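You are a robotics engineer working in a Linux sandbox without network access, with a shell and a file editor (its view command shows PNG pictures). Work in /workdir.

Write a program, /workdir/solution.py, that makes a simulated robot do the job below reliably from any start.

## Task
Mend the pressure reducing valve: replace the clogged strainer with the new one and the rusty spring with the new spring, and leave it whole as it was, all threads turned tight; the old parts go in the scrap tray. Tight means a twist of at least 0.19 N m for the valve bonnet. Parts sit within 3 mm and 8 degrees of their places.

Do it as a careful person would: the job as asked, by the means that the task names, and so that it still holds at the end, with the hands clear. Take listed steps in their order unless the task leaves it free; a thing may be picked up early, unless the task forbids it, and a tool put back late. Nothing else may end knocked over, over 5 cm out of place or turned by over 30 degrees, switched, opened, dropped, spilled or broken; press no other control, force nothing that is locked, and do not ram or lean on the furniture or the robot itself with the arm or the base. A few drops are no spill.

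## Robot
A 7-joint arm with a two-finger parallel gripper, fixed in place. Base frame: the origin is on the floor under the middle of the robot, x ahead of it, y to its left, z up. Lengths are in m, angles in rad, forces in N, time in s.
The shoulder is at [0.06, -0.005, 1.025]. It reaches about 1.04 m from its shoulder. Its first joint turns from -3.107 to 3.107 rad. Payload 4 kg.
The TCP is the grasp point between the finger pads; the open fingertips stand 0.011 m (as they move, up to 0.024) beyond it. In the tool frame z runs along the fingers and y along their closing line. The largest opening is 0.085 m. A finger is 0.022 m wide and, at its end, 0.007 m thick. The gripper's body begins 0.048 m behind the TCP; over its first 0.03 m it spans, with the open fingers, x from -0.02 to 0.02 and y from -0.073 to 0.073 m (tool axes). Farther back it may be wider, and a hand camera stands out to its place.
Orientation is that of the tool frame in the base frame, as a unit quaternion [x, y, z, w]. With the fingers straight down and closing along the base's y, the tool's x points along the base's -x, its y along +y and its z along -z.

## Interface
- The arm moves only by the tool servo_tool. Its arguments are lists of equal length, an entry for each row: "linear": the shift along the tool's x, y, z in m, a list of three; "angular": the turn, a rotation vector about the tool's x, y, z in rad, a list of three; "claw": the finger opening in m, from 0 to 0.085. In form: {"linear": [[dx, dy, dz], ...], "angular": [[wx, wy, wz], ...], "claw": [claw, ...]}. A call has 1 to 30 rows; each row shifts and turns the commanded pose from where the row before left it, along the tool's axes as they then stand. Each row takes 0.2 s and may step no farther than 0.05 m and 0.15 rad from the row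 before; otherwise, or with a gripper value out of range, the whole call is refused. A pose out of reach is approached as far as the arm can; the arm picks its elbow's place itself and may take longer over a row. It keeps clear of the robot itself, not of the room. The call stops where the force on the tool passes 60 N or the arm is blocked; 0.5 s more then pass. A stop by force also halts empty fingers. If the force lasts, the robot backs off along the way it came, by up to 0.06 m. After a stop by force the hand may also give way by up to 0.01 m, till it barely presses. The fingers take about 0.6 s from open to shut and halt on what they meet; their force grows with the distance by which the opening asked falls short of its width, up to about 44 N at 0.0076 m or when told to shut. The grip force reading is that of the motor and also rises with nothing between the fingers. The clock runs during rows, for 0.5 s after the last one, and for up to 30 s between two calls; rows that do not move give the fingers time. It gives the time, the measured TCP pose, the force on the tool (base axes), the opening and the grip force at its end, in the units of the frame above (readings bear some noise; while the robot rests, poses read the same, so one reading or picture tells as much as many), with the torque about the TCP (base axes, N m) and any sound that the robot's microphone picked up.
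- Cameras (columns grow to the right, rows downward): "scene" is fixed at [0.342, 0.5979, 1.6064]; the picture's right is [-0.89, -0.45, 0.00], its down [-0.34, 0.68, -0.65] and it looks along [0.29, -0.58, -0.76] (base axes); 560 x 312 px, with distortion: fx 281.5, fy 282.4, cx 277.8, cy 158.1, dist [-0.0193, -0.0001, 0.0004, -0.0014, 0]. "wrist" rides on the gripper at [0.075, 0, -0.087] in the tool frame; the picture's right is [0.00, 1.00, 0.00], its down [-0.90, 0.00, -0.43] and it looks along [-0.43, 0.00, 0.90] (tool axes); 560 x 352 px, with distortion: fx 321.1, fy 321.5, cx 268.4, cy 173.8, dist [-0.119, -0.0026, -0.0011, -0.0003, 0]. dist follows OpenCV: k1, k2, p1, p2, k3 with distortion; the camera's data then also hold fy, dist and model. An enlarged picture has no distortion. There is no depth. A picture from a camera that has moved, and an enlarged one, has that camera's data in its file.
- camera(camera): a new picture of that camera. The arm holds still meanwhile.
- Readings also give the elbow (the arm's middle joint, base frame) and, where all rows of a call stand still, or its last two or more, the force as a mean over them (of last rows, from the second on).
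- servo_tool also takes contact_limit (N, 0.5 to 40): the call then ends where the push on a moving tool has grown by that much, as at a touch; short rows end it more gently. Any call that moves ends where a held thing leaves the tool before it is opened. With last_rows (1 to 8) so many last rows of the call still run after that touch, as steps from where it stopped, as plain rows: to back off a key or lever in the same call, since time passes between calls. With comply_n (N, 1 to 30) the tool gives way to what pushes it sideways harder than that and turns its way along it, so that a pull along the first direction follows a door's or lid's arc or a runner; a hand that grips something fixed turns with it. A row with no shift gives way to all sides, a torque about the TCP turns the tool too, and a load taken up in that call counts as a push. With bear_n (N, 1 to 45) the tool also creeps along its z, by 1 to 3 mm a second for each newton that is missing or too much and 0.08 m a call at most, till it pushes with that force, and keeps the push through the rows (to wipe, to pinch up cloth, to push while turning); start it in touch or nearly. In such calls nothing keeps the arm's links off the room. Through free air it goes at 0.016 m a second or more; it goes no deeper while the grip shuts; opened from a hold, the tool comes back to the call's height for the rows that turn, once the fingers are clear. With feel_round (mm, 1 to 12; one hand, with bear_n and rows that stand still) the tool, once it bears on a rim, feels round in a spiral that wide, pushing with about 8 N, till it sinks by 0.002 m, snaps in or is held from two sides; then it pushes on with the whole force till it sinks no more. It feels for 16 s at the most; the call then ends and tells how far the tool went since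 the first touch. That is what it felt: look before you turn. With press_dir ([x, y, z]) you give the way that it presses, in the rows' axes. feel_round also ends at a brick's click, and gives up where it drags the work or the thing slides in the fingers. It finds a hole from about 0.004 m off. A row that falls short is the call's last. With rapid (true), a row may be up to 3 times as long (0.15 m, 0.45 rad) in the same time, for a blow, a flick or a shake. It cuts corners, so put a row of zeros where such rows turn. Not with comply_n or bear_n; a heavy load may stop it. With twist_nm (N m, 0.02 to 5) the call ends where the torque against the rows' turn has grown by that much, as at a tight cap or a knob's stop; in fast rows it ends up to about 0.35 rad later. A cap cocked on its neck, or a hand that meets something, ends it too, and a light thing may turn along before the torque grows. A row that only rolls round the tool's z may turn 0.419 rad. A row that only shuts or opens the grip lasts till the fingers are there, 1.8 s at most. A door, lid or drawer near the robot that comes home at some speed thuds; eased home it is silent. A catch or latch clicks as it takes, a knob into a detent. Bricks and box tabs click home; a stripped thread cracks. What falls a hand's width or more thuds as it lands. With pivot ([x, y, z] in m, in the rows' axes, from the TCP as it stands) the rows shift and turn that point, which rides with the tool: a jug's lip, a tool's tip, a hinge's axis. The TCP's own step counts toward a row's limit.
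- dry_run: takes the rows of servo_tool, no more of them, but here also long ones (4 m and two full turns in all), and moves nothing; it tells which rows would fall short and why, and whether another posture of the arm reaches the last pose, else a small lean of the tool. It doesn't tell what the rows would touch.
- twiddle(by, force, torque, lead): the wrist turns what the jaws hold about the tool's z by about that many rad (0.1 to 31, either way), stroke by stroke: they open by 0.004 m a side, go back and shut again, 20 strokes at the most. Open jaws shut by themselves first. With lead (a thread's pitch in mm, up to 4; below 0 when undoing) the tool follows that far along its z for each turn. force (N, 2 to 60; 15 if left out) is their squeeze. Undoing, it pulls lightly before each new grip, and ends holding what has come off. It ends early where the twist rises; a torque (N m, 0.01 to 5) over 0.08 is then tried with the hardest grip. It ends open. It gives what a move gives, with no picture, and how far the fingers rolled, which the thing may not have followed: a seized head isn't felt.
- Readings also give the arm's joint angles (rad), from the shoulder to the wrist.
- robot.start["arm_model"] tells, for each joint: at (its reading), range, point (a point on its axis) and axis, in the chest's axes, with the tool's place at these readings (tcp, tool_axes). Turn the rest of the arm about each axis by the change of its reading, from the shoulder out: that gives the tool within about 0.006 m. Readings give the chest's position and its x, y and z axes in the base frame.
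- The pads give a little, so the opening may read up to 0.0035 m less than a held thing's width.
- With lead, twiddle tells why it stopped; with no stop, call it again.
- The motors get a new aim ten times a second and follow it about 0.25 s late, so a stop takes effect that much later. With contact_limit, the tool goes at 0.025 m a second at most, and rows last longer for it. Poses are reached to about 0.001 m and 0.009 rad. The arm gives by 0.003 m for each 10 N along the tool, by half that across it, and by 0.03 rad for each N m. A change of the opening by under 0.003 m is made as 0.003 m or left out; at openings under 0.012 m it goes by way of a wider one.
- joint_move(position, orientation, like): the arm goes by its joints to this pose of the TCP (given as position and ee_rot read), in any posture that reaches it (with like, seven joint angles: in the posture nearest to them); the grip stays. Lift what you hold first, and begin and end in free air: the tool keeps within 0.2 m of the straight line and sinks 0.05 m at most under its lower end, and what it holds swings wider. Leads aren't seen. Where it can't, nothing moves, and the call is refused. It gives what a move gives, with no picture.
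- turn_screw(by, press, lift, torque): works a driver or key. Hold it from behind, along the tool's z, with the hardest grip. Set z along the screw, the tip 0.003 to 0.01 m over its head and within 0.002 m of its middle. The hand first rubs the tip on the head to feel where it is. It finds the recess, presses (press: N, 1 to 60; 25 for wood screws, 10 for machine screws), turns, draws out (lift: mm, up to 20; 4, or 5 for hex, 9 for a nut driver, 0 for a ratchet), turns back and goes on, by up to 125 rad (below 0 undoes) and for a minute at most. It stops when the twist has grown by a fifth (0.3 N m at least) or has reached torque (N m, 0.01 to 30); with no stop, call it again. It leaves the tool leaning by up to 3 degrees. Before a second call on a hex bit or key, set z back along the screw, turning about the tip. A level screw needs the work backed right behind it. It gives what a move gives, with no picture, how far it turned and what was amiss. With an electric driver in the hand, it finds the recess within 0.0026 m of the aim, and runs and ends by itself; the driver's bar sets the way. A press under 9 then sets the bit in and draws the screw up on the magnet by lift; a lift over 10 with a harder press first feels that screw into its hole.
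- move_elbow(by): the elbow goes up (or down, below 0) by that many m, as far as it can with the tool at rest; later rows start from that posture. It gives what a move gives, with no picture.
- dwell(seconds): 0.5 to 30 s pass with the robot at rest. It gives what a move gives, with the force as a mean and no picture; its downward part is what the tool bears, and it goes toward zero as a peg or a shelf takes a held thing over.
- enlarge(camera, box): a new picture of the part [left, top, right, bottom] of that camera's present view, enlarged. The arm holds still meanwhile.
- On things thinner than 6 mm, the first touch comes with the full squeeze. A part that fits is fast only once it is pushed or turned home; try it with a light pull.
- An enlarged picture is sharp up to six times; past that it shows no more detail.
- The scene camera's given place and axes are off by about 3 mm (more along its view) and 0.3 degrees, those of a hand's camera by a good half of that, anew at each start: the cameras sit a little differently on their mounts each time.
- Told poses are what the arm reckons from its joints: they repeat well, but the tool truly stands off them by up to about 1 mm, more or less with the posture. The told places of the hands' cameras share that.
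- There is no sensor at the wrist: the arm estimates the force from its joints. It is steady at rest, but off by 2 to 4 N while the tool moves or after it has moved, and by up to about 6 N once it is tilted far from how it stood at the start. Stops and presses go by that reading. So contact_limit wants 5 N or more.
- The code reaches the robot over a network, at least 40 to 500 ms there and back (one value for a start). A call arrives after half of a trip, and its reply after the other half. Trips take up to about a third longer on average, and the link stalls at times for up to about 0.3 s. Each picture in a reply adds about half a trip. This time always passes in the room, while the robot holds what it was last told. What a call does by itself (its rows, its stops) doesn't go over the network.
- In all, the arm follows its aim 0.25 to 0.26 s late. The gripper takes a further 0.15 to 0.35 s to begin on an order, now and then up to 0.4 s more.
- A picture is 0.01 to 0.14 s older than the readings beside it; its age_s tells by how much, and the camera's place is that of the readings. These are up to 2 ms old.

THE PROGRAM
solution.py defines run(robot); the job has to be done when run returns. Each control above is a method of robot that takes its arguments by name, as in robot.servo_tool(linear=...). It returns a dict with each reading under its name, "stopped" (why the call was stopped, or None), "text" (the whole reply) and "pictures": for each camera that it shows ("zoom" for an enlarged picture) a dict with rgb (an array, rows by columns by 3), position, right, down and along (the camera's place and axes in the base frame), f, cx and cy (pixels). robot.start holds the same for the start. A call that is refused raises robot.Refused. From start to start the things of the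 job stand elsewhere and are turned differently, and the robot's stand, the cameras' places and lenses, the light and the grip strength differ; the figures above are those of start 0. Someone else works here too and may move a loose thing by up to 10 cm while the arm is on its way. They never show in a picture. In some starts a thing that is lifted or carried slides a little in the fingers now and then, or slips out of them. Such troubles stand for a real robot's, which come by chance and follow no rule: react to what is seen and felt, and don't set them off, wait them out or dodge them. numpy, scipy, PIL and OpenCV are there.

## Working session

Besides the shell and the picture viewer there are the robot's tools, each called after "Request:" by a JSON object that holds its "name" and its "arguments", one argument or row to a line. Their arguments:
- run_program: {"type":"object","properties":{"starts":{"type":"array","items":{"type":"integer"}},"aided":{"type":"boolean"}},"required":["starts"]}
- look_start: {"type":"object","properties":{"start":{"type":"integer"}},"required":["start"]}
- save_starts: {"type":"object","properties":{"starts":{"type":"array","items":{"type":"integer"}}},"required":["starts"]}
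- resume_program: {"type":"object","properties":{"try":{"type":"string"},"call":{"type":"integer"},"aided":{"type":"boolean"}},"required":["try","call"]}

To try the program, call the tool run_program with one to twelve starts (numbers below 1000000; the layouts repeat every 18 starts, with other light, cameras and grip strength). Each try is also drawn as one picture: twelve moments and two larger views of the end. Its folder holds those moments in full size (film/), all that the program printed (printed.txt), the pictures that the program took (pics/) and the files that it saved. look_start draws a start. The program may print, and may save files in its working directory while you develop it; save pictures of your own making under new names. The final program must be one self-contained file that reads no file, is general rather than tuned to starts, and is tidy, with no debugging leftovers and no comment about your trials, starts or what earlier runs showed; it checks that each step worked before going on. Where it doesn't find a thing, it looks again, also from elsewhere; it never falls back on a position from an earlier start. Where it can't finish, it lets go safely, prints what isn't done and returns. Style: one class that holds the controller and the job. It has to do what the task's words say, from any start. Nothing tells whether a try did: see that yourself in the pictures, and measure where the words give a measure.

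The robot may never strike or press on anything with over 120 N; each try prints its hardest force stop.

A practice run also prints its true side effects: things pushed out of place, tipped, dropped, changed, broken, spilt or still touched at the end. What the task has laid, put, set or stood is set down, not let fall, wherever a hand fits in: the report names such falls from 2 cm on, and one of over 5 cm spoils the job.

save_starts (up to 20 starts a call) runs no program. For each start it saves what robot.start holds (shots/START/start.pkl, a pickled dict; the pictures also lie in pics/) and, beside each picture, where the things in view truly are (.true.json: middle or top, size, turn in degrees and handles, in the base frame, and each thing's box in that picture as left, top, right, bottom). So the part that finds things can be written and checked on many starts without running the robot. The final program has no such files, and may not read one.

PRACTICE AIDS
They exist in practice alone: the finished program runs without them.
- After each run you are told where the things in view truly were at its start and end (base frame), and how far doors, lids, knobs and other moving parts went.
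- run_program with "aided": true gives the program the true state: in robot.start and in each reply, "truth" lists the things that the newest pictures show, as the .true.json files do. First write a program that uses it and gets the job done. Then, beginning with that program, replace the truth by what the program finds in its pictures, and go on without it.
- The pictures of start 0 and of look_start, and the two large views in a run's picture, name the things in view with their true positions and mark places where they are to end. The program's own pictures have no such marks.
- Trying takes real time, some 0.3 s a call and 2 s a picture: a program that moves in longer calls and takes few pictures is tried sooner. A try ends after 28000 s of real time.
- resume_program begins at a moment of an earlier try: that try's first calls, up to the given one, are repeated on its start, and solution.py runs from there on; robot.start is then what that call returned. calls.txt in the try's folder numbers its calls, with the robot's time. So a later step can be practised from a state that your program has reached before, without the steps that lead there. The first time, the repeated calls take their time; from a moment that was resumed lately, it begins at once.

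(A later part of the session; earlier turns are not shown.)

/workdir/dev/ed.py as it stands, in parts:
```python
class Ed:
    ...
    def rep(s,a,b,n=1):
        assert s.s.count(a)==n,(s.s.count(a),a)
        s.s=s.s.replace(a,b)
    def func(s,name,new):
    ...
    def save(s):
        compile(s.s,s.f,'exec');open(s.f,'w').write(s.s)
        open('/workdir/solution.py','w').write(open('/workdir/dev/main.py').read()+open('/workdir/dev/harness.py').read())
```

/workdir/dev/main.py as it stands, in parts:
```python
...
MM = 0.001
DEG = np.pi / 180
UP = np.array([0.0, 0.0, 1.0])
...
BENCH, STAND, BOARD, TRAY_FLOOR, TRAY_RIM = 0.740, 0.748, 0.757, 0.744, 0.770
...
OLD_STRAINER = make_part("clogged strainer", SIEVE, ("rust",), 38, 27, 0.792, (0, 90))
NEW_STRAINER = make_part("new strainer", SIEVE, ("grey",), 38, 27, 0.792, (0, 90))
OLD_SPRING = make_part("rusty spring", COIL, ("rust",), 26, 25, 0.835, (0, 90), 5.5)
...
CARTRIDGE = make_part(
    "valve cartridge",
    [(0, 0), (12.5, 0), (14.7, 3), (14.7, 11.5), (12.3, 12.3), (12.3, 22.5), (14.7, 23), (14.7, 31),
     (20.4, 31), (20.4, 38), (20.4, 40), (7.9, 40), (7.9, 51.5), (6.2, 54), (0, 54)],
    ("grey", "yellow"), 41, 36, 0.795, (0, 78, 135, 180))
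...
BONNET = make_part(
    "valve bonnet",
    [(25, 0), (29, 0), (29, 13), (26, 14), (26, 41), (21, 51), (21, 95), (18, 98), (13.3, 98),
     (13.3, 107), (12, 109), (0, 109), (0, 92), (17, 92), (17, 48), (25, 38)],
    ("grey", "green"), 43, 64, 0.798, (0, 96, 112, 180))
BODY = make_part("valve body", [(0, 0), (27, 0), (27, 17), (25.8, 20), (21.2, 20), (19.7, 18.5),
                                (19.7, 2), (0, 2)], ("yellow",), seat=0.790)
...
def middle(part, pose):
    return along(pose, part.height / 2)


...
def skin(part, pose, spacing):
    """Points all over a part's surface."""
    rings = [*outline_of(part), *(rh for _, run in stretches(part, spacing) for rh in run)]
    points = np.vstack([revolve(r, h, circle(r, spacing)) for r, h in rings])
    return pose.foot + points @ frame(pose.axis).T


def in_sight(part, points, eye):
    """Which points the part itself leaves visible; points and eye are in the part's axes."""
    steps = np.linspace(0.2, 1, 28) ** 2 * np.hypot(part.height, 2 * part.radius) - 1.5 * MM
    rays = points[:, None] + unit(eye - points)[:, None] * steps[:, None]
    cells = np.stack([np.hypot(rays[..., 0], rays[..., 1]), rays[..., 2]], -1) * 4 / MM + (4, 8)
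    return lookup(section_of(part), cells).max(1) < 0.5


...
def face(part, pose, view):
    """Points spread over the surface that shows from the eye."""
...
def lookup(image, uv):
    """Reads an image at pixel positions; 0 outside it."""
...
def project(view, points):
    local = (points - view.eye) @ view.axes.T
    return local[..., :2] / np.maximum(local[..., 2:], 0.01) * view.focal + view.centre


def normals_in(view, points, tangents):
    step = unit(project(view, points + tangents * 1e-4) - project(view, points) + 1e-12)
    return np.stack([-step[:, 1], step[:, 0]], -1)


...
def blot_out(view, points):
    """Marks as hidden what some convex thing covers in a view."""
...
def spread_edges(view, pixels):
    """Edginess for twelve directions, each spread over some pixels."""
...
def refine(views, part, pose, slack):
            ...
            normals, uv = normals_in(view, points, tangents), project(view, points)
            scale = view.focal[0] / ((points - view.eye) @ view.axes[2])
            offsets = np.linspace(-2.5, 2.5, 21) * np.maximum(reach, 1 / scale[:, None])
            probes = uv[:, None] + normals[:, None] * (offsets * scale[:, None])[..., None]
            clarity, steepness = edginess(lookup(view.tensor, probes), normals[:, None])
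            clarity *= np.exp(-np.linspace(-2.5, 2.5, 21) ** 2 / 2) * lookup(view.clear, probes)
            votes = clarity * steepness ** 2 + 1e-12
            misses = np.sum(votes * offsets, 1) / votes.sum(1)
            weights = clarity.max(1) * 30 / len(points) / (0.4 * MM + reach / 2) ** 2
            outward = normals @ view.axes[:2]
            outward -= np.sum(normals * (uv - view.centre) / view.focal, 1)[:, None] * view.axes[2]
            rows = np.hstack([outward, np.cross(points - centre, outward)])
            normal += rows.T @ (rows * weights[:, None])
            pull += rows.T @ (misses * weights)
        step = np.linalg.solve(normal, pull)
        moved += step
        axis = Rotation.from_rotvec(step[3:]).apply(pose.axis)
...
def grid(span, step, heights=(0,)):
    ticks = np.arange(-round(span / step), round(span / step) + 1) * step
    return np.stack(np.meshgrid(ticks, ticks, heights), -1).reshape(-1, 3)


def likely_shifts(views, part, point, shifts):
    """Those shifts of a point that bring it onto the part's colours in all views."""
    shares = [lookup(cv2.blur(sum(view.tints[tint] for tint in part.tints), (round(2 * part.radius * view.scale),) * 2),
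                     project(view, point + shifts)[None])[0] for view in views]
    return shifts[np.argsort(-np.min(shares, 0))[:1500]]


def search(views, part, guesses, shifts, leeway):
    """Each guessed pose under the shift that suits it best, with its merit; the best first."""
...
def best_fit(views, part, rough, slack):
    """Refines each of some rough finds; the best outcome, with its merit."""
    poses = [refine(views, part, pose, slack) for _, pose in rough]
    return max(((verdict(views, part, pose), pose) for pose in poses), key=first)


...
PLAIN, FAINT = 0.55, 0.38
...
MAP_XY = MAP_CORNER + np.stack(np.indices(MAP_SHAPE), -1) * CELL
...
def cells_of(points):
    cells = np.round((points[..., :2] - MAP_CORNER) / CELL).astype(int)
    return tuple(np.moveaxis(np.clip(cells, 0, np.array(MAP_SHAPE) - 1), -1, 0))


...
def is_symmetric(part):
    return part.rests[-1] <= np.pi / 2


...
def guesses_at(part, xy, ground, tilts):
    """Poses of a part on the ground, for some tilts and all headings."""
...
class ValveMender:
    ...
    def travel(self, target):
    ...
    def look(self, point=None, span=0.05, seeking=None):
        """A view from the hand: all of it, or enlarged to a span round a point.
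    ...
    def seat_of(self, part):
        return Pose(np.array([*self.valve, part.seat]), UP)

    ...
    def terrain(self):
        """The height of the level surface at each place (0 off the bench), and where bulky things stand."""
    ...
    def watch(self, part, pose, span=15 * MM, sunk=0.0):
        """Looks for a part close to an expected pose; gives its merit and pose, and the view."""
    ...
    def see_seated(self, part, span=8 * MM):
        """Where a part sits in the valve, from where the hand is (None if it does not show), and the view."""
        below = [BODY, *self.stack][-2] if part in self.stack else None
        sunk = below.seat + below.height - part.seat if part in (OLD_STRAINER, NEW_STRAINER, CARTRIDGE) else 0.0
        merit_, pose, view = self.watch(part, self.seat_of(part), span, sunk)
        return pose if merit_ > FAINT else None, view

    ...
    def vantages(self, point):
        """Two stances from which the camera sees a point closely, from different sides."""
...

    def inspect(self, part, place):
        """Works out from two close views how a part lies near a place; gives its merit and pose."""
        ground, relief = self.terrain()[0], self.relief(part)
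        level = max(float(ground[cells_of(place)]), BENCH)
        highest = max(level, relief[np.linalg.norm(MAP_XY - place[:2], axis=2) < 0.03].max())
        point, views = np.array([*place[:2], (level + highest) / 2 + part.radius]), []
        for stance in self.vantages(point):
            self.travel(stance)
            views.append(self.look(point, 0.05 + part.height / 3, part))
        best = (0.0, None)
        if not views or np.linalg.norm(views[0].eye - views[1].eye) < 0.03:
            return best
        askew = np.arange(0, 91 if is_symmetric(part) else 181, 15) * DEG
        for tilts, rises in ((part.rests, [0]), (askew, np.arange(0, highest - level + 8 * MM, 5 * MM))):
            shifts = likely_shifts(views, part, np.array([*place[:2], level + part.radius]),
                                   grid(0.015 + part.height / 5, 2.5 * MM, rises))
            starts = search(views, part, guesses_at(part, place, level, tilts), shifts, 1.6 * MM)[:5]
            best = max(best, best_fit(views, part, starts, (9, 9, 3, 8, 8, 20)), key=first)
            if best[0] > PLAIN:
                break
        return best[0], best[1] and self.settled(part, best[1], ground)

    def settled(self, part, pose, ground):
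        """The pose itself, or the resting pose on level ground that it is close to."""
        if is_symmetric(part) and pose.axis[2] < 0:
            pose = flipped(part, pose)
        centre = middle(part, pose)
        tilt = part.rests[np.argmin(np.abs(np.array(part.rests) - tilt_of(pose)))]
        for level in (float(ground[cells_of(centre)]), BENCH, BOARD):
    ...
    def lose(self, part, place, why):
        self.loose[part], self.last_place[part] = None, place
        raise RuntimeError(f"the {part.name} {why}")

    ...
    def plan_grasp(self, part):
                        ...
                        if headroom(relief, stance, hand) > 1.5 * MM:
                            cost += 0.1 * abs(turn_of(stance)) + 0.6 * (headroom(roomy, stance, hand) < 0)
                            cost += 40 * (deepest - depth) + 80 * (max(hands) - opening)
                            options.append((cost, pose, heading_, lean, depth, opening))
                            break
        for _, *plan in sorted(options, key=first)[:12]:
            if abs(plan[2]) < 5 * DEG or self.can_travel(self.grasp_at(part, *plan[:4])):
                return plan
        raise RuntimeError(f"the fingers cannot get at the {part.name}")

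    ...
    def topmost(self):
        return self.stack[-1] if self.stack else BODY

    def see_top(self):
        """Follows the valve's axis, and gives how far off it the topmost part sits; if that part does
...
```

```bash
cd /workdir/dev; cat harness.py; cat lg.sh; cat ed.py; cat off.py; cat tools.py
```

```text
# ---- practice harness (not part of the solution) ----
import pickle as _pk, time as _tm, traceback as _tb, io as _io
_LOG=open('log.txt','w')
def _log(*a): print(*a,file=_LOG);_LOG.flush()
def _r(x,k=1000): return np.round(np.array(x,float)*k,1).tolist()
class _Robot:
    def __init__(s,r): s._r=r;s.start=r.start;s.Refused=r.Refused;s.T={};s.n=0;s.pic=None;s.t=0;s.note(r.start);s.job=None;s.carry=0
    def note(s,o):
        for t in o.get('truth',[]): s.T[t['name']]=t
        s.t=o.get('time',s.t);s.gf=max(getattr(s,'gf',0) if 'gf' in s.__dict__ else 0,o.get('grip_force',0))
    def __getattr__(s,name):
        def call(**kw):
            try: o=getattr(s._r,name)(**kw)
            except s.Refused as e: _log('    REFUSED',name,str(e)[:200]);raise
            s.n+=1;s.note(o)
            if name=='enlarge': s.pic=o['pictures']['zoom']
            if o.get('stopped') or o.get('sound'): _log('    #%d %s stop:'%(s.n,name),str(o.get('stopped'))[11:45],'F',o.get('force'),'M',o.get('moment'),'z',o.get('position',[0]*3)[2],s.job and s.job.held and ('foot est %.1f'%(1e3*(o['position'][2]+s.job.held_pose().foot[2]-s.job.position[2])),s.T.get(s.job.held.name,{}).get('foot_top_z')),o.get('sound') or '')
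            if name=='dry_run' and 'every row' not in o['text']: _log('    dry',o['text'][:200])
            return o
        return call
def _err(j,part,pose):
    t=j.robot.T.get(part.name)
    if pose is None: return 'None'
    s='at %s tilt %.0f'%(_r(middle(part,pose)),tilt_of(pose)/DEG)
    return s+(' err %s truetilt %s'%(_r(middle(part,pose)-t['centre']),t.get('tilt')) if t and 'centre' in t else '')
_SAVED=[]
def _wrap(name,after=None,before=True):
    f=getattr(ValveMender,name)
    def g(j,*a,**k):
        if before: _log('#%d t%.0f %s'%(j.robot.n,j.robot.t,name),*[x.name for x in a if isinstance(x,Part)])
        t0=_tm.process_time();o=f(j,*a,**k)
        if after: _log('  #%d %s: %s'%(j.robot.n,name,after(j,o,*a))+(' cpu %.0f'%(_tm.process_time()-t0) if _tm.process_time()-t0>4 else ''))
        return o
    setattr(ValveMender,name,g)
for _n in ('remove','install','move_aside','recover','retighten','find'): _wrap(_n)
_wrap('survey',lambda j,o,*a:' '.join('%s %s %.0f'%(n,_r(s.centre-j.robot.T[n]['centre'][:2]),(s.angle/DEG-j.robot.T[n]['yaw']+45)%90-45) if s and n in j.robot.T else n+str(s and _r(s.centre)) for n,s in (('spares board',j.board),('scrap tray',j.tray),('reducing valve stand',j.stand))),False)
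_wrap('calibrate',lambda j,o:'%s off %s'%(_r(j.valve),_r(j.lens_offset)),False)
_wrap('watch',lambda j,o,part,*a:'%s %.2f %s'%(part.name,o[0],_err(j,part,o[1]) if part is not BODY else _r(o[1].foot)),False)
_wrap('inspect',lambda j,o,part,place:'%s near %s %.2f %s'%(part.name,_r(place[:2]),o[0],_err(j,part,o[1])),False)
_wrap('candidates',lambda j,o,part:'%s %d %s true %s'%(part.name,len(o),[_r(p[:2]) for p in o[:4]],j.robot.T.get(part.name,{}).get('centre')),False)
_wrap('see_in_hand',lambda j,o,*a:' | '.join('%.2f %s %.0f'%(m,_r(middle(j.held,p)[::2]),pitch_in_hand(p)/DEG) for m,p in o)+' true %s gap %.1f'%(_th(j),j.reply['finger_gap']*1e3),False)
def _th(j):
    t=j.robot.T.get(j.held.name)
    return t and (_r(((t['centre']-j.position)@j.axes)[::2]),t['tilt'])
_wrap('check_hold',lambda j,o:_err(j,j.held,j.held_pose()),False)
_wrap('plan_grasp',lambda j,o,part:'turn %.0f lean %.0f depth %.1f open %.0f'%(wrap(o[1]-bearing_of(o[0].foot))/DEG,o[2]/DEG,o[3]*1e3,o[4]*1e3),False)
_wrap('plan_spot',lambda j,o,*a:'%s turn %.0f lean %.0f'%(_r(o[1]),turn_of(o[0])/DEG,o[0].lean/DEG),False)
_let_go=ValveMender.let_go
def _lg(j):
    _log('  let_go',_err(j,j.held,j.held_pose()),'F',j.reply['force']);_let_go(j)
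ValveMender.let_go=_lg
_look=ValveMender.look
def _lk(j,*a,**k):
    v=_look(j,*a,**k);p=dict(j.robot.pic);p['rgb']=cv2.imencode('.png',p['rgb'])[1]
    _SAVED.append(dict(n=j.robot.n,pic=p,eye=v.eye.copy(),scale=v.scale,clear=np.packbits(v.clear>0),tone=j.tone,truth=dict(j.robot.T),pos=j.position,axes=j.axes));return v
ValveMender.look=_lk
_print=print
def print(*a,**k):
    _print(*a,**k)
    if not k: _print('!!',*a,file=_LOG)
def run(robot):
    r=_Robot(robot);t0=_tm.process_time()
    try: r.job=ValveMender(r);r.job.run()
    except Exception: _log(_tb.format_exc());_print(_tb.format_exc()[-600:])
    _log('cpu',_tm.process_time()-t0)
    for n,t in r.T.items():
        if 'centre' in t: _log('END',n,t['centre'],t.get('tilt'))
    _pk.dump(_SAVED,open('views.pkl','wb'))
_follow=ValveMender.follow
def _mv(j,way,*a,**k):
    s=j.stance();o=_follow(j,way,*a,**k)
    if o and way and (not j.arrived(way[-1]) or j.contorted()):
        f=lambda s:'%s h%.0f l%.0f'%(np.round(s.position*1e3).astype(int).tolist(),s.heading/DEG,s.lean/DEG)
        _log('    #%d short: from %s to %s got %s q %s'%(j.robot.n,f(s),f(way[-1]),f(j.stance()),np.round(j.reply['joint angles'],2).tolist()))
    return o
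ValveMender.follow=_mv
_roll=ValveMender.roll
def _rl(j,angle,*a,**k):
    o=_roll(j,angle,*a,**k)
    if 0<angle<0.11: _LOG.write(' %.2f/%s'%(j.reply['moment'][2],j.robot.T.get('valve bonnet',{}).get('yaw')))
    return o
ValveMender.roll=_rl
_wrap('tighten',lambda j,o,*a:'grip %s %s stand %s'%(j.robot.gf,j.robot.T.get('valve bonnet'),j.robot.T.get('reducing valve stand',{}).get('yaw')),False)
def _plain(x):
    if isinstance(x,Part): return ('Part',x.name)
    if isinstance(x,(Pose,Slab)): return (type(x).__name__,)+tuple(x)
    if isinstance(x,dict): return {_plain(k):_plain(v) for k,v in x.items()}
    if isinstance(x,list): return [_plain(v) for v in x]
    return x
_ND=[0]
def _dump(j,tag):
    d={k:_plain(v) for k,v in j.__dict__.items() if k not in('robot','overview','lens','reply','maps')}
    d['maps']={k:(v*255).astype('u1') for k,v in j.maps.items()};d['reply']={k:v for k,v in j.reply.items() if k!='pictures'};d['lens']=dict(j.lens)
    import gzip;_pk.dump(d,gzip.open('state_%s.pkl.gz'%tag,'wb'))
_recover=ValveMender.recover
def _rc(j,*a):
    if _ND[0]<4: _ND[0]+=1;_dump(j,j.robot.n)
    return _recover(j,*a)
ValveMender.recover=_rc
#!/bin/bash
# compact view of logs
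for d in "$@"; do echo "=== $d"; grep -E "^!!|short|REFUSED|Traceback|Error|tighten|stop:|^#|cpu" $d/log.txt | cut -c1-${W:-190}; done
class Ed:
    def __init__(s,f='/workdir/dev/main.py'): s.f=f;s.s=open(f).read()
    def rep(s,a,b,n=1):
        assert s.s.count(a)==n,(s.s.count(a),a)
        s.s=s.s.replace(a,b)
    def func(s,name,new):
        "replace a def (top-level or method) by new text"
        import re
        m=list(re.finditer(r'^( *)def %s\('%name,s.s,re.M));assert len(m)>=1,name
        m=m[0];ind=len(m.group(1));lines=s.s[m.start():].split('\n');k=1
        while k<len(lines) and (not lines[k].strip() or len(lines[k])-len(lines[k].lstrip())>ind): k+=1
        while not lines[k-1].strip(): k-=1
        end=m.start()+len('\n'.join(lines[:k]))
        s.s=s.s[:m.start()]+new.strip('\n')+s.s[end:] if new.strip() else s.s[:m.start()]+s.s[end:].lstrip('\n')
    def save(s):
        compile(s.s,s.f,'exec');open(s.f,'w').write(s.s)
        open('/workdir/solution.py','w').write(open('/workdir/dev/main.py').read()+open('/workdir/dev/harness.py').read())
# offline fake job from saved survey data
from tools import *
import main as S
from main import *
class Fake:
    Refused=Exception
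def job_from(f):
    d=pickle.load(open(f,'rb'));D=d['pics'];r=Fake();r.start=d['start']
    j=ValveMender(r);j.tone=bench_tone(D[1]['pic']['rgb']);T={}
    for e in D[:5]:
        for t in e['truth']: T[t['name']]=t
    j.overview=[];pics=[]
    for e in D[1:5]:
        v=make_view(e['pic'],j.tone,e['pic']['position'][2]-BENCH)
        R=Rotation.from_quat(e['rot']).as_matrix()
        for b in finger_blocks(e['gap']): blot_out(v,np.array(e['pos'])+block(*b)@R.T)
        j.overview.append(v);pics.append(e['pic'])
    j.travel=j.swing=j.grip=lambda *a:None;it=iter(list(j.overview));j.look=lambda *a:next(it)
    j.survey()
    return j,T,pics
FILES=sorted(glob.glob('../runs/01[89]_start*/data.pkl'))
PARTS={p.name:p for p in (OLD_STRAINER,NEW_STRAINER,OLD_SPRING,NEW_SPRING,CARTRIDGE,PLATE,BONNET,BODY)}
def unplain(x):
    if isinstance(x,tuple) and x and isinstance(x[0],str):
        return PARTS[x[1]] if x[0]=='Part' else getattr(S,x[0])(*x[1:])
    if isinstance(x,dict): return {unplain(k):unplain(v) for k,v in x.items()}
    if isinstance(x,list): return [unplain(v) for v in x]
    return x
def job_state(f):
    import gzip;d=pickle.load(gzip.open(f));j=ValveMender.__new__(ValveMender);j.__dict__.update({k:unplain(v) for k,v in d.items()})
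    j.maps={k:v.astype(np.float32)/255 for k,v in j.maps.items()};j.can_travel=lambda *a:True;return j
def map_img(j):
    C=dict(bench=(60,110,80),yellow=(240,200,60),grey=(200,200,220),green=(0,255,0),red=(255,0,0),rust=(120,60,0))
    a=sum(j.maps[k][...,None]*np.array(c) for k,c in C.items()).clip(0,255).astype('u1');r=j.relief()
    b=cv2.applyColorMap(((r-.72)/.25*255).clip(0,255).astype('u1'),cv2.COLORMAP_TURBO)[...,::-1]
    return np.vstack([a[::-1,::-1],b[::-1,::-1]])
def load_views(run):
    V=pickle.load(open(run+'/views.pkl','rb'))
    for e in V: e['pic']['rgb']=cv2.imdecode(e['pic']['rgb'],1)
    return V
def view_of(e):
    v=make_view(e['pic'],e['tone'],e['pic']['f']/e['scale']);v.eye=e['eye'].copy()
    v.clear=np.unpackbits(e['clear'])[:v.clear.size].reshape(v.clear.shape).astype(np.float32);return v

def job_from_views(run,k=0):
    V=load_views(run);d=pickle.load(open('../runs/018_start0/data.pkl','rb'));r=Fake();r.start=d['start'];j=ValveMender(r);j.tone=V[0]['tone']
    it=iter([view_of(e) for e in V[k:k+4]]);j.travel=j.swing=j.grip=lambda *a:None;j.look=lambda *a:next(it);j.survey()
    return j,V[k+3]['truth'],[e['pic'] for e in V[k:k+4]]
import pickle,glob,numpy as np,cv2,time
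from PIL import Image
def draw(S,pic,view,part,poses,cols=((255,0,255),(0,255,255),(255,255,0)),txt=''):
    im=np.zeros((352,560,3),'u1');a=pic['rgb'][:352,:560];im[:a.shape[0],:a.shape[1]]=a
    for pose,c in zip(poses,cols):
        if pose is None: continue
        P,_=S.contour(part,pose,view,0.0012)
        for u,v in S.project(view,P).round().astype(int):
            if 0<=u<560 and 0<=v<352: im[v,u]=c
    cv2.putText(im,txt,(3,14),0,0.5,(255,255,0),1)
    return im
def tint_img(view):
    C=dict(bench=(60,110,80),yellow=(240,200,60),grey=(200,200,220),green=(0,255,0),red=(255,0,0),rust=(120,60,0))
    im=np.zeros((352,560,3),'u1');a=(sum(view.tints[k][...,None]*np.array(c) for k,c in C.items())*(0.4+0.6*view.clear[...,None])).astype('u1')[:352,:560];im[:a.shape[0],:a.shape[1]]=a
    return im
def sheet(ims,cols,out,scale=1):
    ims=list(ims)+[np.zeros_like(ims[0])]*(-len(ims)%cols)
    M=np.vstack([np.hstack(ims[i:i+cols]) for i in range(0,len(ims),cols)])
    Image.fromarray(M).resize((int(M.shape[1]*scale),int(M.shape[0]*scale)),Image.LANCZOS).save(out)
```

```bash
cd /workdir/dev; python - <<'EOF'
from ed import Ed
e=Ed()
e.rep('''        if seeking is BODY:
            for part in self.stack:
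                points = skin(part, self.seat_of(part), 5 * MM)
                blot_out(view, points[points[:, 2] > BODY.seat + BODY.height - 2 * MM])
        return view
''','''            if seeking not in (None, BODY, BONNET):
                socket = next((part for part in self.stack[:1] if part is not seeking), BODY)
                view.well = np.array([*self.valve, socket.seat + socket.height])
        return view
''')
e.rep('''    seen &= points[:, 2] >= view.sunk
    if coils:
        seen &= np.sum(points[:, :2] * (eye - points)[:, :2], 1) > 0
    return pose.foot + points[seen] @ axes.T, tangents[seen] @ axes.T
''','''    if coils:
        seen &= np.sum(points[:, :2] * (eye - points)[:, :2], 1) > 0
    points = pose.foot + points @ axes.T
    seen &= ~sunken(view, points)
    return points[seen], tangents[seen] @ axes.T
''')
e.rep('''    points = np.vstack(points)
    return pose.foot + points[in_sight(part, points, eye) & (points[:, 2] >= view.sunk)] @ axes.T
''','''    points = np.vstack(points)
    points = pose.foot + points[in_sight(part, points, eye)] @ axes.T
    return points[~sunken(view, points)]
''')
e.rep('''def contour(part''','''def sunken(view, points):
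    """Which points are down in the valve, out of sight."""
    return (points[:, 2] < view.well[2]) & (np.linalg.norm(points[:, :2] - view.well[:2], axis=1) < 0.028)


def contour(part''')
e.rep("clear marks the pixels that nothing known hides; sunk is how much of a part's foot is hidden.","clear marks the pixels that nothing known hides; well is the middle of the valve's mouth.")
e.rep("spread={}, sunk=0.0,\n","spread={},\n        well=-UP, ")
e.rep("well=-UP,         tints=","well=-UP, tints=")
e.rep("def watch(self, part, pose, span=15 * MM, sunk=0.0):","def watch(self, part, pose, span=15 * MM):")
e.rep("        view.sunk = sunk\n","")
e.rep('''        below = [BODY, *self.stack][-2] if part in self.stack else None
        sunk = below.seat + below.height - part.seat if part in (OLD_STRAINER, NEW_STRAINER, CARTRIDGE) else 0.0
        merit_, pose, view = self.watch(part, self.seat_of(part), span, sunk)
''','''        merit_, pose, view = self.watch(part, self.seat_of(part), span)
''')
e.func('see_top','''    def see_top(self):
        """Gives how far off the valve's axis the topmost part sits; if it does not show there, it counts
        as lost. Parts with little play also tell where the axis is."""
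        top = self.topmost()
        pose, _ = self.see_seated(top)
        if top is BODY and pose is None:
            raise RuntimeError("the valve's body does not show")
        if top is not BODY and (pose is None or np.linalg.norm(pose.foot[:2] - self.valve) > 4 * MM):
            self.lose(self.stack.pop(), self.seat_of(top).foot, "does not sit in the valve")
        self.valve = self.valve + AXIS_TRUST.get(top, 0) * (pose.foot[:2] - self.valve)
        return pose.foot - self.seat_of(top).foot
''')
e.rep('''SCRAP = [OLD_SPRING, OLD_STRAINER]
''','''SCRAP = [OLD_SPRING, OLD_STRAINER]
AXIS_TRUST = {BODY: 0.9, BONNET: 0.8, OLD_STRAINER: 0.4, NEW_STRAINER: 0.4}
''')
e.save()
EOF
grep -n "sunk\|well" main.py; ls ../runs | tail -12
```

```text
172:def sunken(view, points):
174:    return (points[:, 2] < view.well[2]) & (np.linalg.norm(points[:, :2] - view.well[:2], axis=1) < 0.028)
188:    seen &= ~sunken(view, points)
205:    return points[~sunken(view, points)]
256:    clear marks the pixels that nothing known hides; well is the middle of the valve's mouth.
278:        well=-UP, tints={name: cv2.GaussianBlur(share, (0, 0), MM * scale) for name, share in tints.items()},
309:    """For each shift of the pose: how well the edges agree, and how well the colours do."""
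765:                view.well = np.array([*self.valve, socket.seat + socket.height])
021_start2
022_start2
023_start2
024_start2
025_start13
025_start2
026_start0
026_start1
026_start13
026_start3
026_start4
026_start7
```

```bash
cd /workdir/dev; python - <<'EOF'
from ed import Ed
e=Ed()
e.func('sunken','')
e.rep('''    points = pose.foot + points @ axes.T
    seen &= ~sunken(view, points)
    return points[seen], tangents[seen] @ axes.T
''','''    return pose.foot + points[seen] @ axes.T, tangents[seen] @ axes.T
''')
e.rep('''    points = pose.foot + points[in_sight(part, points, eye)] @ axes.T
    return points[~sunken(view, points)]
''','''    return pose.foot + points[in_sight(part, points, eye)] @ axes.T
''')
e.func('rate','''def exposure(view, points):
    """Weights for points on a part: none for those down in the valve, equal shares for the rest."""
    x, y, z = np.moveaxis(points - view.well, -1, 0)
    outside = (z > 0) | (x * x + y * y > 0.028 ** 2)
    return outside / np.maximum(outside.sum(-1, keepdims=True), 0.3 * outside.shape[-1])


def rate(views, part, pose, shifts, leeway):
    """For each shift of the pose: how well the edges agree, and how well the colours do."""
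    edges, colours, shown = (np.zeros(len(shifts)) for _ in range(3))
    for view in views:
        points, tangents = contour(part, pose, view, part.radius / 4, coils=True)
        normals = normals_in(view, points, tangents)
        bins = np.round(np.arctan2(normals[:, 1], normals[:, 0]) * 12 / np.pi).astype(int) % 12
        points = points + shifts[:, None]
        uv = project(view, points)
        clear = lookup(view.clear, uv) * exposure(view, points)
        layers = spread_edges(view, round(leeway * view.scale))
        for k in np.unique(bins):
            along_it, across_it = (lookup(layers[turn % 12], uv[:, bins == k]) for turn in (k, k + 6))
            edges += np.sum((along_it - 0.4 * across_it) * clear[:, bins == k], 1)
        points = face(part, pose, view) + shifts[:, None]
        uv = project(view, points)
        tinted = sum(lookup(view.tints[tint], uv) for tint in part.tints)
        colours += np.sum(tinted * exposure(view, points), 1) * clear.sum(1)
        shown += clear.sum(1)
    shown = np.maximum(shown, 0.7)
    return edges / shown, colours / shown
''')
e.rep("weights = clarity.max(1) * 30 / len(points) / (0.4 * MM + reach / 2) ** 2","weights = clarity.max(1) * 30 * exposure(view, points) / (0.4 * MM + reach / 2) ** 2")
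e.func('inspect','''    def inspect(self, part, place):
        """Works out from two close views how a part lies near a place; gives its merit and pose."""
        ground, relief = self.terrain()[0], self.relief(part)
        level = max(float(ground[cells_of(place)]), BENCH)
        highest = max(level, relief[np.linalg.norm(MAP_XY - place[:2], axis=2) < 0.03].max())
        at_valve = np.linalg.norm(place[:2] - self.valve) < 0.01
        point = np.array([*place[:2], (highest if at_valve else (level + highest) / 2) + part.radius])
        views = []
        for stance in self.vantages(point):
            self.travel(stance)
            views.append(self.look(point, 0.05 + part.height / 3, part))
        best = (0.0, None)
        if not views or np.linalg.norm(views[0].eye - views[1].eye) < 0.03:
            return best
        if at_valve:
            starts = search(views, part, [self.seat_of(part)], grid(4 * MM, MM), MM)
            best = best_fit(views, part, starts, (5, 5, 0.5, 1, 1, 1))
        askew = np.arange(0, 91 if is_symmetric(part) else 181, 15) * DEG
        for tilts, rises in ((part.rests, [0]), (askew, np.arange(0, highest - level + 8 * MM, 5 * MM))):
            if best[0] > PLAIN:
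                break
            shifts = likely_shifts(views, part, np.array([*place[:2], level + part.radius]),
                                   grid(0.015 + part.height / 5, 2.5 * MM, rises))
            starts = search(views, part, guesses_at(part, place, level, tilts), shifts, 1.6 * MM)[:5]
            score, pose = best_fit(views, part, starts, (9, 9, 3, 8, 8, 20))
            best = max(best, (score - 0.08 * at_valve, pose), key=first)
        return best[0], best[1] and self.settled(part, best[1], ground)
''')
e.rep('''        raise RuntimeError(f"the fingers cannot get at the {part.name}")''','''        self.lose(part, middle(part, pose), "lies where the fingers cannot get at it")''')
e.save()
EOF
grep -n -A3 "def face" main.py | head; sed -n 165,176p main.py
```

```text
185:def face(part, pose, view):
186-    """Points spread over the surface that shows from the eye."""
187-    axes = frame(pose.axis)
188-    spacing = part.radius / 3
    """The two edges of a spring's wire."""
    turns = np.arange(0.1, part.height / part.pitch - 0.1, spacing / (2 * np.pi * part.radius))
    for angle in (2 * np.pi * turns, 2 * np.pi * turns + np.pi):
        yield (revolve(part.radius, turns * part.pitch, angle),
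               revolve(1, part.pitch / (2 * np.pi * part.radius), angle + np.pi / 2))


def contour(part, pose, view, spacing, coils=False):
    """Points and tangents of the edges that show from the eye; from the side, a spring shows as coils."""
    axes = frame(pose.axis)
    eye = (view.eye - pose.foot) @ axes
    coils = coils and part.pitch and np.hypot(eye[0], eye[1]) > 1.4 * abs(eye[2] - part.height / 2)
```

Request:
{"name": "run_program", "arguments": {
  "starts": [0,1,3,4,13,15],
  "aided": true
}}

```text
start 0: the program ran to its end; ended at 492 s after 278 calls; force stops 0; side effects: none; picture: runs/027_start0/film.png
truly, at the start (base frame, m): new strainer middle [0.56, 0.128, 0.774], turned -139.0 degrees; new spring middle [0.624, 0.012, 0.777], turned 49.0 degrees; valve bonnet middle [0.665, -0.16, 0.853], turned -90.0 degrees; scrap top [0.665, 0.305, 0.744], turned -62.0 degrees
truly, at the end (base frame, m): valve bonnet middle [0.665, -0.16, 0.853], turned -156.0 degrees; clogged strainer middle [0.685, 0.291, 0.761], turned -50.0 degrees; rusty spring middle [0.637, 0.266, 0.764], turned -49.0 degrees; scrap top [0.665, 0.305, 0.744], turned -62.0 degrees; spares board middle [0.656, 0.066, 0.748], turned -85.0 degrees; reducing valve stand middle [0.665, -0.16, 0.775], turned -90.0 degrees
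The bonnet was turned 4.01 times, up to 0.75 N m.
The valve is mended.

start 1: the program ran to its end; ended at 634 s after 403 calls; force stops 0; side effects: none; picture: runs/027_start1/film.png
truly, at the start (base frame, m): new strainer middle [0.406, 0.041, 0.774], turned -30.0 degrees; new spring middle [0.447, 0.125, 0.752], turned -3.0 degrees; valve bonnet middle [0.515, -0.21, 0.853], turned -90.0 degrees; scrap top [0.517, 0.223, 0.744], turned -95.0 degrees; spares board middle [0.52, 0.018, 0.748], turned -86.0 degrees
truly, at the end (base frame, m): valve bonnet middle [0.515, -0.21, 0.853], turned -155.0 degrees; clogged strainer middle [0.504, 0.197, 0.761], turned -40.0 degrees; rusty spring middle [0.579, 0.26, 0.764], turned -49.0 degrees; scrap top [0.517, 0.223, 0.744], turned -95.0 degrees; spares board middle [0.52, 0.018, 0.748], turned -86.0 degrees; reducing valve stand middle [0.515, -0.21, 0.775], turned -90.0 degrees; reducing valve leaflet middle [0.819, 0.083, 0.873], turned -84.0 degrees
296 s: the new strainer does not go onto its seat
304 s: the new strainer did not come down on its spot
311 s: the new strainer did not come down on its spot
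The bonnet was turned 4.06 times, up to 0.52 N m.
The valve is mended.

start 3: the program ran to its end; ended at 481 s after 316 calls; force stops 0; side effects: none; picture: runs/027_start3/film.png
truly, at the start (base frame, m): new strainer middle [0.508, 0.126, 0.774], turned -105.0 degrees; new spring middle [0.504, 0.022, 0.752], turned -10.0 degrees; valve bonnet middle [0.615, -0.11, 0.853], turned -90.0 degrees; scrap top [0.584, 0.352, 0.744], turned -95.0 degrees; reducing valve stand middle [0.615, -0.11, 0.775], turned -90.0 degrees; spares board middle [0.606, 0.121, 0.748], turned -98.0 degrees
truly, at the end (base frame, m): valve bonnet middle [0.615, -0.11, 0.853], turned -153.0 degrees; clogged strainer middle [0.568, 0.331, 0.761], turned -45.0 degrees; rusty spring middle [0.616, 0.326, 0.764], turned -48.0 degrees; scrap top [0.584, 0.352, 0.744], turned -95.0 degrees; reducing valve stand middle [0.615, -0.11, 0.775], turned -90.0 degrees; spares board middle [0.606, 0.121, 0.748], turned -98.0 degrees
The bonnet was turned 3.99 times, up to 0.44 N m.
The valve is mended.

start 4: the program ran to its end; ended at 550 s after 299 calls; force stops 0; side effects: none; picture: runs/027_start4/film.png
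truly, at the start (base frame, m): new strainer middle [0.427, 0.085, 0.759], turned -84.0 degrees; new spring middle [0.518, 0.04, 0.777], turned -84.0 degrees; valve bonnet middle [0.565, -0.16, 0.853], turned -90.0 degrees; scrap top [0.546, 0.309, 0.744], turned -64.0 degrees
truly, at the end (base frame, m): valve bonnet middle [0.565, -0.16, 0.853], turned -155.0 degrees; clogged strainer middle [0.564, 0.29, 0.761], turned -42.0 degrees; rusty spring middle [0.511, 0.27, 0.764], turned -41.0 degrees; scrap top [0.546, 0.309, 0.744], turned -64.0 degrees; spares board middle [0.594, 0.088, 0.748], turned -84.0 degrees; reducing valve stand middle [0.565, -0.16, 0.775], turned -90.0 degrees
The bonnet was turned 4.00 times, up to 1.02 N m.
The valve is mended.

start 13: the program ran to its end; ended at 548 s after 281 calls; force stops 0; side effects: none; picture: runs/027_start13/film.png
truly, at the start (base frame, m): new strainer middle [0.476, 0.104, 0.774], turned -11.0 degrees; new spring middle [0.415, 0.13, 0.777], turned -16.0 degrees; valve bonnet middle [0.515, -0.16, 0.853], turned -90.0 degrees; scrap top [0.471, 0.29, 0.744], turned -91.0 degrees; reducing valve stand middle [0.515, -0.16, 0.775], turned -90.0 degrees
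truly, at the end (base frame, m): valve bonnet middle [0.515, -0.16, 0.853], turned -156.0 degrees; clogged strainer middle [0.464, 0.267, 0.761], turned -37.0 degrees; rusty spring middle [0.516, 0.27, 0.764], turned -40.0 degrees; scrap top [0.471, 0.29, 0.744], turned -91.0 degrees; spares board middle [0.523, 0.087, 0.748], turned -85.0 degrees; reducing valve stand middle [0.515, -0.16, 0.775], turned -90.0 degrees; reducing valve leaflet middle [0.796, 0.123, 0.873], turned -81.0 degrees
The bonnet was turned 4.01 times, up to 0.87 N m.
The valve is mended.

start 15: the program ran to its end; ended at 1226 s after 585 calls; force stops 0; side effects: none; picture: runs/027_start15/film.png
truly, at the start (base frame, m): new strainer middle [0.458, 0.153, 0.774], turned 150.0 degrees; new spring middle [0.482, 0.028, 0.752], turned 4.0 degrees; valve bonnet middle [0.515, -0.11, 0.853], turned -90.0 degrees; scrap top [0.474, 0.367, 0.744], turned -95.0 degrees; reducing valve stand middle [0.515, -0.11, 0.775], turned -90.0 degrees
truly, at the end (base frame, m): new strainer middle [0.515, -0.11, 0.809], turned 115.0 degrees; valve cartridge middle [0.515, -0.111, 0.822], turned -135.0 degrees; new spring middle [0.701, 0.016, 0.763], turned -172.0 degrees; spring plate middle [0.649, -0.218, 0.751], turned -97.0 degrees; valve bonnet middle [0.648, -0.11, 0.794], turned -157.0 degrees; clogged strainer middle [0.465, 0.342, 0.761], turned -43.0 degrees; rusty spring middle [0.512, 0.342, 0.764], turned -38.0 degrees; scrap top [0.474, 0.367, 0.744], turned -95.0 degrees; reducing valve stand middle [0.515, -0.11, 0.775], turned -90.0 degrees; spares board middle [0.502, 0.137, 0.748], turned -93.0 degrees; reducing valve leaflet middle [0.809, 0.017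, 0.873], turned -75.0 degrees
459 s: the new spring slipped out of the fingers
734 s: the new spring is nowhere to be seen
990 s: the new spring lies where the fingers cannot get at it
1044 s: the new spring lies where the fingers cannot get at it
1100 s: the new spring lies where the fingers cannot get at it
1154 s: the new spring lies where the fingers cannot get at it
1208 s: the new spring lies where the fingers cannot get at it
Not done: the new spring is not in the valve; the spring plate is not in the valve; the valve bonnet is not in the valve; the bonnet is not tightened
```

```bash
cd /workdir/runs; awk '/install new spring/{f=1} f' 027_start15/log.txt | cut -c1-230 | head -90
```

```text
#175 t300 install new spring
  #175 plan_grasp: turn 92 lean 0 depth 5.0 open 44
  #178 watch: new spring 0.66 at [483.7, 22.5, 746.6] tilt 87 err [1.7, -5.5, -5.4] truetilt 90
  #178 plan_grasp: turn 92 lean 0 depth 5.0 open 44
  #181 watch: new spring 0.65 at [483.2, 25.1, 746.6] tilt 87 err [1.2, -2.9, -5.4] truetilt 90
  #183 watch: new spring 0.61 at [483.5, 23.2, 746.6] tilt 87 err [1.5, -4.8, -5.4] truetilt 90
  #186 see_in_hand: 0.50 [-5.3, 18.9] 88 | 0.63 [-1.3, 11.9] 88 | 0.58 [-1.3, 12.6] 99 true ([-0.3, 12.8], 90) gap 26.1
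  #187 plan_spot: [628.0, -2.0] turn 0 lean -3
  #190 see_in_hand: 0.60 [-1.3, 11.9] 88 | 0.61 [-1.6, 11.6] 88 | 0.62 [-5.5, 16.2] 98 true ([-0.3, 13.0], 87) gap 26.1
  #190 check_hold: at [628.9, -1.6, 797.0] tilt 90 err [-5.1, 0.4, -6.0] truetilt 87
  #190 plan_spot: [628.0, -2.0] turn 0 lean -2
  let_go at [628.4, -2.5, 747.6] tilt 90 err [-5.6, -0.5, -5.4] truetilt 88 F [3.0, 0.2, 1.3]
  #197 watch: new spring 0.56 at [629.9, -2.8, 747.6] tilt 90 err [-4.1, -0.8, -4.4] truetilt 90
#197 t329 install new spring
  #197 plan_grasp: turn 2 lean 0 depth 5.0 open 44
  #200 watch: new spring 0.61 at [631.1, -2.8, 747.6] tilt 90 err [-2.9, -0.8, -4.4] truetilt 90
  #202 watch: new spring 0.58 at [627.8, -3.1, 747.6] tilt 90 err [-6.2, -1.1, -4.4] truetilt 90
  #202 plan_grasp: turn 2 lean 0 depth 5.0 open 44
  #205 watch: new spring 0.61 at [631.1, -3.0, 747.6] tilt 90 err [-2.9, -1.0, -4.4] truetilt 90
  #207 watch: new spring 0.61 at [632.5, -3.1, 747.6] tilt 90 err [-1.5, -1.1, -4.4] truetilt 90
  #210 see_in_hand: 0.53 [-5.4, 18.7] 90 | 0.66 [-2.8, 12.8] 90 | 0.65 [-2.4, 13.9] 82 true ([-3.1, 13.3], 90) gap 26.1
  #211 plan_spot: [632.0, -6.0] turn 0 lean -0
  #214 see_in_hand: 0.65 [-2.8, 12.8] 90 | 0.64 [-6.4, 13.6] 90 | 0.65 [-3.8, 11.3] 83 true ([-3.5, 13.8], 90) gap 26.1
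  #214 check_hold: at [632.9, -6.0, 797.1] tilt 90 err [-2.1, 0.0, -4.9] truetilt 90
  #214 plan_spot: [632.0, -6.0] turn 0 lean -0
    #217 servo_tool stop: row 5: the force on the tool chang F [2.4, 0.2, 2.2] M [0.07, 0.52, 0.17] z 0.7662 ('foot est 747.6', [0.736, 0.769]) 
  let_go at [632.3, -6.0, 747.5] tilt 90 err [-2.7, -0.0, -5.5] truetilt 90 F [2.4, 0.2, 2.2]
  #221 watch: new spring 0.61 at [629.9, -7.1, 747.5] tilt 90 err [-5.1, -1.1, -4.5] truetilt 90
#221 t352 install new spring
  #221 plan_grasp: turn 2 lean 0 depth 5.0 open 44
  #224 watch: new spring 0.58 at [631.1, -7.2, 747.5] tilt 90 err [-3.9, -1.2, -4.5] truetilt 90
  #226 watch: new spring 0.56 at [633.1, -7.5, 747.5] tilt 90 err [-1.9, -1.5, -4.5] truetilt 90
  #229 see_in_hand: 0.52 [-4.5, 19.0] 90 | 0.63 [-2.5, 13.6] 90 | 0.61 [-1.8, 13.9] 76 true ([-2.9, 13.5], 90) gap 26.1
  #230 plan_spot: [632.0, -6.0] turn 0 lean 0
  #233 see_in_hand: 0.62 [-2.5, 13.6] 90 | 0.63 [-3.7, 12.4] 90 | 0.64 [-3.1, 11.6] 84 true ([-3.1, 14.0], 90) gap 26.1
  #233 check_hold: at [632.3, -5.8, 797.1] tilt 90 err [-1.7, 0.2, -4.9] truetilt 90
  #233 plan_spot: [632.0, -6.0] turn 0 lean 0
  let_go at [632.7, -5.9, 747.4] tilt 90 err [-2.3, 0.1, -5.6] truetilt 90 F [0.7, 1.5, 2.2]
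  #240 watch: new spring 0.61 at [629.7, -7.0, 747.4] tilt 90 err [-5.3, -1.0, -4.6] truetilt 90
#240 t372 install new spring
  #240 plan_grasp: turn 2 lean 0 depth 5.0 open 44
  #243 watch: new spring 0.57 at [630.9, -6.8, 747.4] tilt 90 err [-4.1, -0.8, -4.6] truetilt 90
  #245 watch: new spring 0.57 at [629.4, -6.6, 747.4] tilt 90 err [-5.6, -0.6, -4.6] truetilt 90
  #248 see_in_hand: 0.58 [-5.0, 18.6] 90 | 0.60 [-3.6, 14.7] 90 | 0.61 [-2.7, 15.3] 70 true ([0.4, 13.1], 90) gap 26.1
  #249 plan_spot: [632.0, -6.0] turn 0 lean 0
  #252 see_in_hand: 0.60 [-3.6, 14.7] 90 | 0.60 [-2.9, 13.5] 90 | 0.60 [-7.6, 19.4] 99 true ([0.6, 12.8], 90) gap 26.1
  #252 check_hold: at [632.2, -6.1, 797.2] tilt 90 err [-5.8, -0.1, -5.8] truetilt 90
  #252 plan_spot: [632.0, -6.0] turn 0 lean 0
    #255 servo_tool stop: row 5: the force on the tool chang F [2.4, 1.3, 0.5] M [-0.08, 0.55, 0.29] z 0.766 ('foot est 747.4', [0.736, 0.769]) 
  let_go at [632.0, -7.2, 747.4] tilt 90 err [-6.0, -0.2, -5.6] truetilt 90 F [2.4, 1.3, 0.5]
  #259 watch: new spring 0.60 at [636.0, -7.0, 747.4] tilt 90 err [-1.0, 0.0, -4.6] truetilt 90
#259 t392 install new spring
  #259 plan_grasp: turn 1 lean 0 depth 5.0 open 44
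  #262 watch: new spring 0.57 at [633.4, -7.6, 747.4] tilt 90 err [-3.6, -0.6, -4.6] truetilt 90
  #264 watch: new spring 0.56 at [634.4, -6.9, 747.4] tilt 90 err [-2.6, 0.1, -4.6] truetilt 90
  #267 see_in_hand: 0.54 [-5.7, 19.2] 90 | 0.66 [-3.0, 13.1] 90 | 0.63 [-2.5, 13.9] 77 true ([-3.1, 13.7], 90) gap 26.1
  #268 plan_spot: [632.0, -6.0] turn 0 lean 0
  #271 see_in_hand: 0.66 [-3.0, 13.1] 90 | 0.63 [-4.4, 12.9] 90 | 0.64 [-3.5, 11.4] 84 true ([-3.5, 14.1], 90) gap 26.1
  #271 check_hold: at [632.7, -5.8, 797.8] tilt 90 err [-2.3, 0.2, -5.2] truetilt 90
  #271 plan_spot: [632.0, -6.0] turn 0 lean 0
  let_go at [632.1, -5.4, 747.1] tilt 90 err [-2.9, 0.6, -5.9] truetilt 90 F [2.7, 1.7, 1.5]
  #278 watch: new spring 0.56 at [631.4, -6.7, 747.1] tilt 90 err [-2.6, -0.7, -4.9] truetilt 90
#278 t412 install new spring
  #278 plan_grasp: turn 0 lean 0 depth 5.0 open 44
  #281 watch: new spring 0.61 at [630.9, -7.2, 747.1] tilt 90 err [-3.1, -1.2, -4.9] truetilt 90
  #283 watch: new spring 0.58 at [628.3, -6.7, 747.1] tilt 90 err [-5.7, -0.7, -4.9] truetilt 90
  #283 plan_grasp: turn 0 lean 0 depth 5.0 open 44
  #286 watch: new spring 0.51 at [629.6, -6.9, 747.1] tilt 90 err [-4.4, -0.9, -4.9] truetilt 90
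  #288 watch: new spring 0.58 at [628.5, -7.0, 747.1] tilt 90 err [-5.5, -1.0, -4.9] truetilt 90
  #291 see_in_hand: 0.54 [-4.9, 18.3] 90 | 0.58 [-2.8, 13.6] 90 | 0.60 [-1.9, 14.2] 70 true ([0.2, 12.5], 90) gap 26.1
  #292 plan_spot: [632.0, -6.0] turn 0 lean -0
  #295 see_in_hand: 0.60 [-2.8, 13.6] 90 | 0.60 [-0.2, 11.7] 90 | 0.61 [-6.3, 17.9] 100 true ([0.5, 12.7], 90) gap 26.1
  #295 check_hold: at [632.2, -6.0, 797.3] tilt 90 err [-5.8, 0.0, -5.7] truetilt 90
  #295 plan_spot: [632.0, -6.0] turn 0 lean -0
  let_go at [632.2, -6.0, 747.0] tilt 90 err [-5.8, 0.0, -6.0] truetilt 90 F [2.4, 2.0, 3.2]
  #302 watch: new spring 0.63 at [633.6, -7.0, 747.0] tilt 90 err [-4.4, -1.0, -5.0] truetilt 90
#302 t436 install new spring
  #302 plan_grasp: turn 2 lean 0 depth 5.0 open 44
  #305 watch: new spring 0.63 at [635.0, -7.0, 747.0] tilt 90 err [-3.0, -1.0, -5.0] truetilt 90
  #307 watch: new spring 0.57 at [632.3, -7.4, 747.0] tilt 90 err [-5.7, -1.4, -5.0] truetilt 90
  #307 plan_grasp: turn 1 lean 0 depth 5.0 open 44
  #310 watch: new spring 0.54 at [636.2, -6.5, 747.0] tilt 90 err [-1.8, -0.5, -5.0] truetilt 90
  #310 plan_grasp: turn -2 lean 0 depth 5.0 open 44
  #313 watch: new spring 0.53 at [633.2, -6.7, 747.0] tilt 90 err [-4.8, -0.7, -5.0] truetilt 90
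  #315 watch: new spring 0.60 at [636.3, -6.5, 747.0] tilt 90 err [-1.7, -0.5, -5.0] truetilt 90
  #315 plan_grasp: turn -3 lean 0 depth 5.0 open 44
  #318 watch: new spring 0.52 at [633.3, -6.9, 747.0] tilt 90 err [-4.7, -0.9, -5.0] truetilt 90
  #320 watch: new spring 0.57 at [633.9, -6.8, 747.0] tilt 90 err [-4.1, -0.8, -5.0] truetilt 90
  #323 see_in_hand: 0.56 [-5.0, 19.4] 90 | 0.64 [-1.7, 13.9] 90 | 0.64 [-1.7, 13.8] 90 true ([-0.4, 13.6], 90) gap 26.1
  #324 plan_spot: [632.0, 6.0] turn 0 lean -0
```

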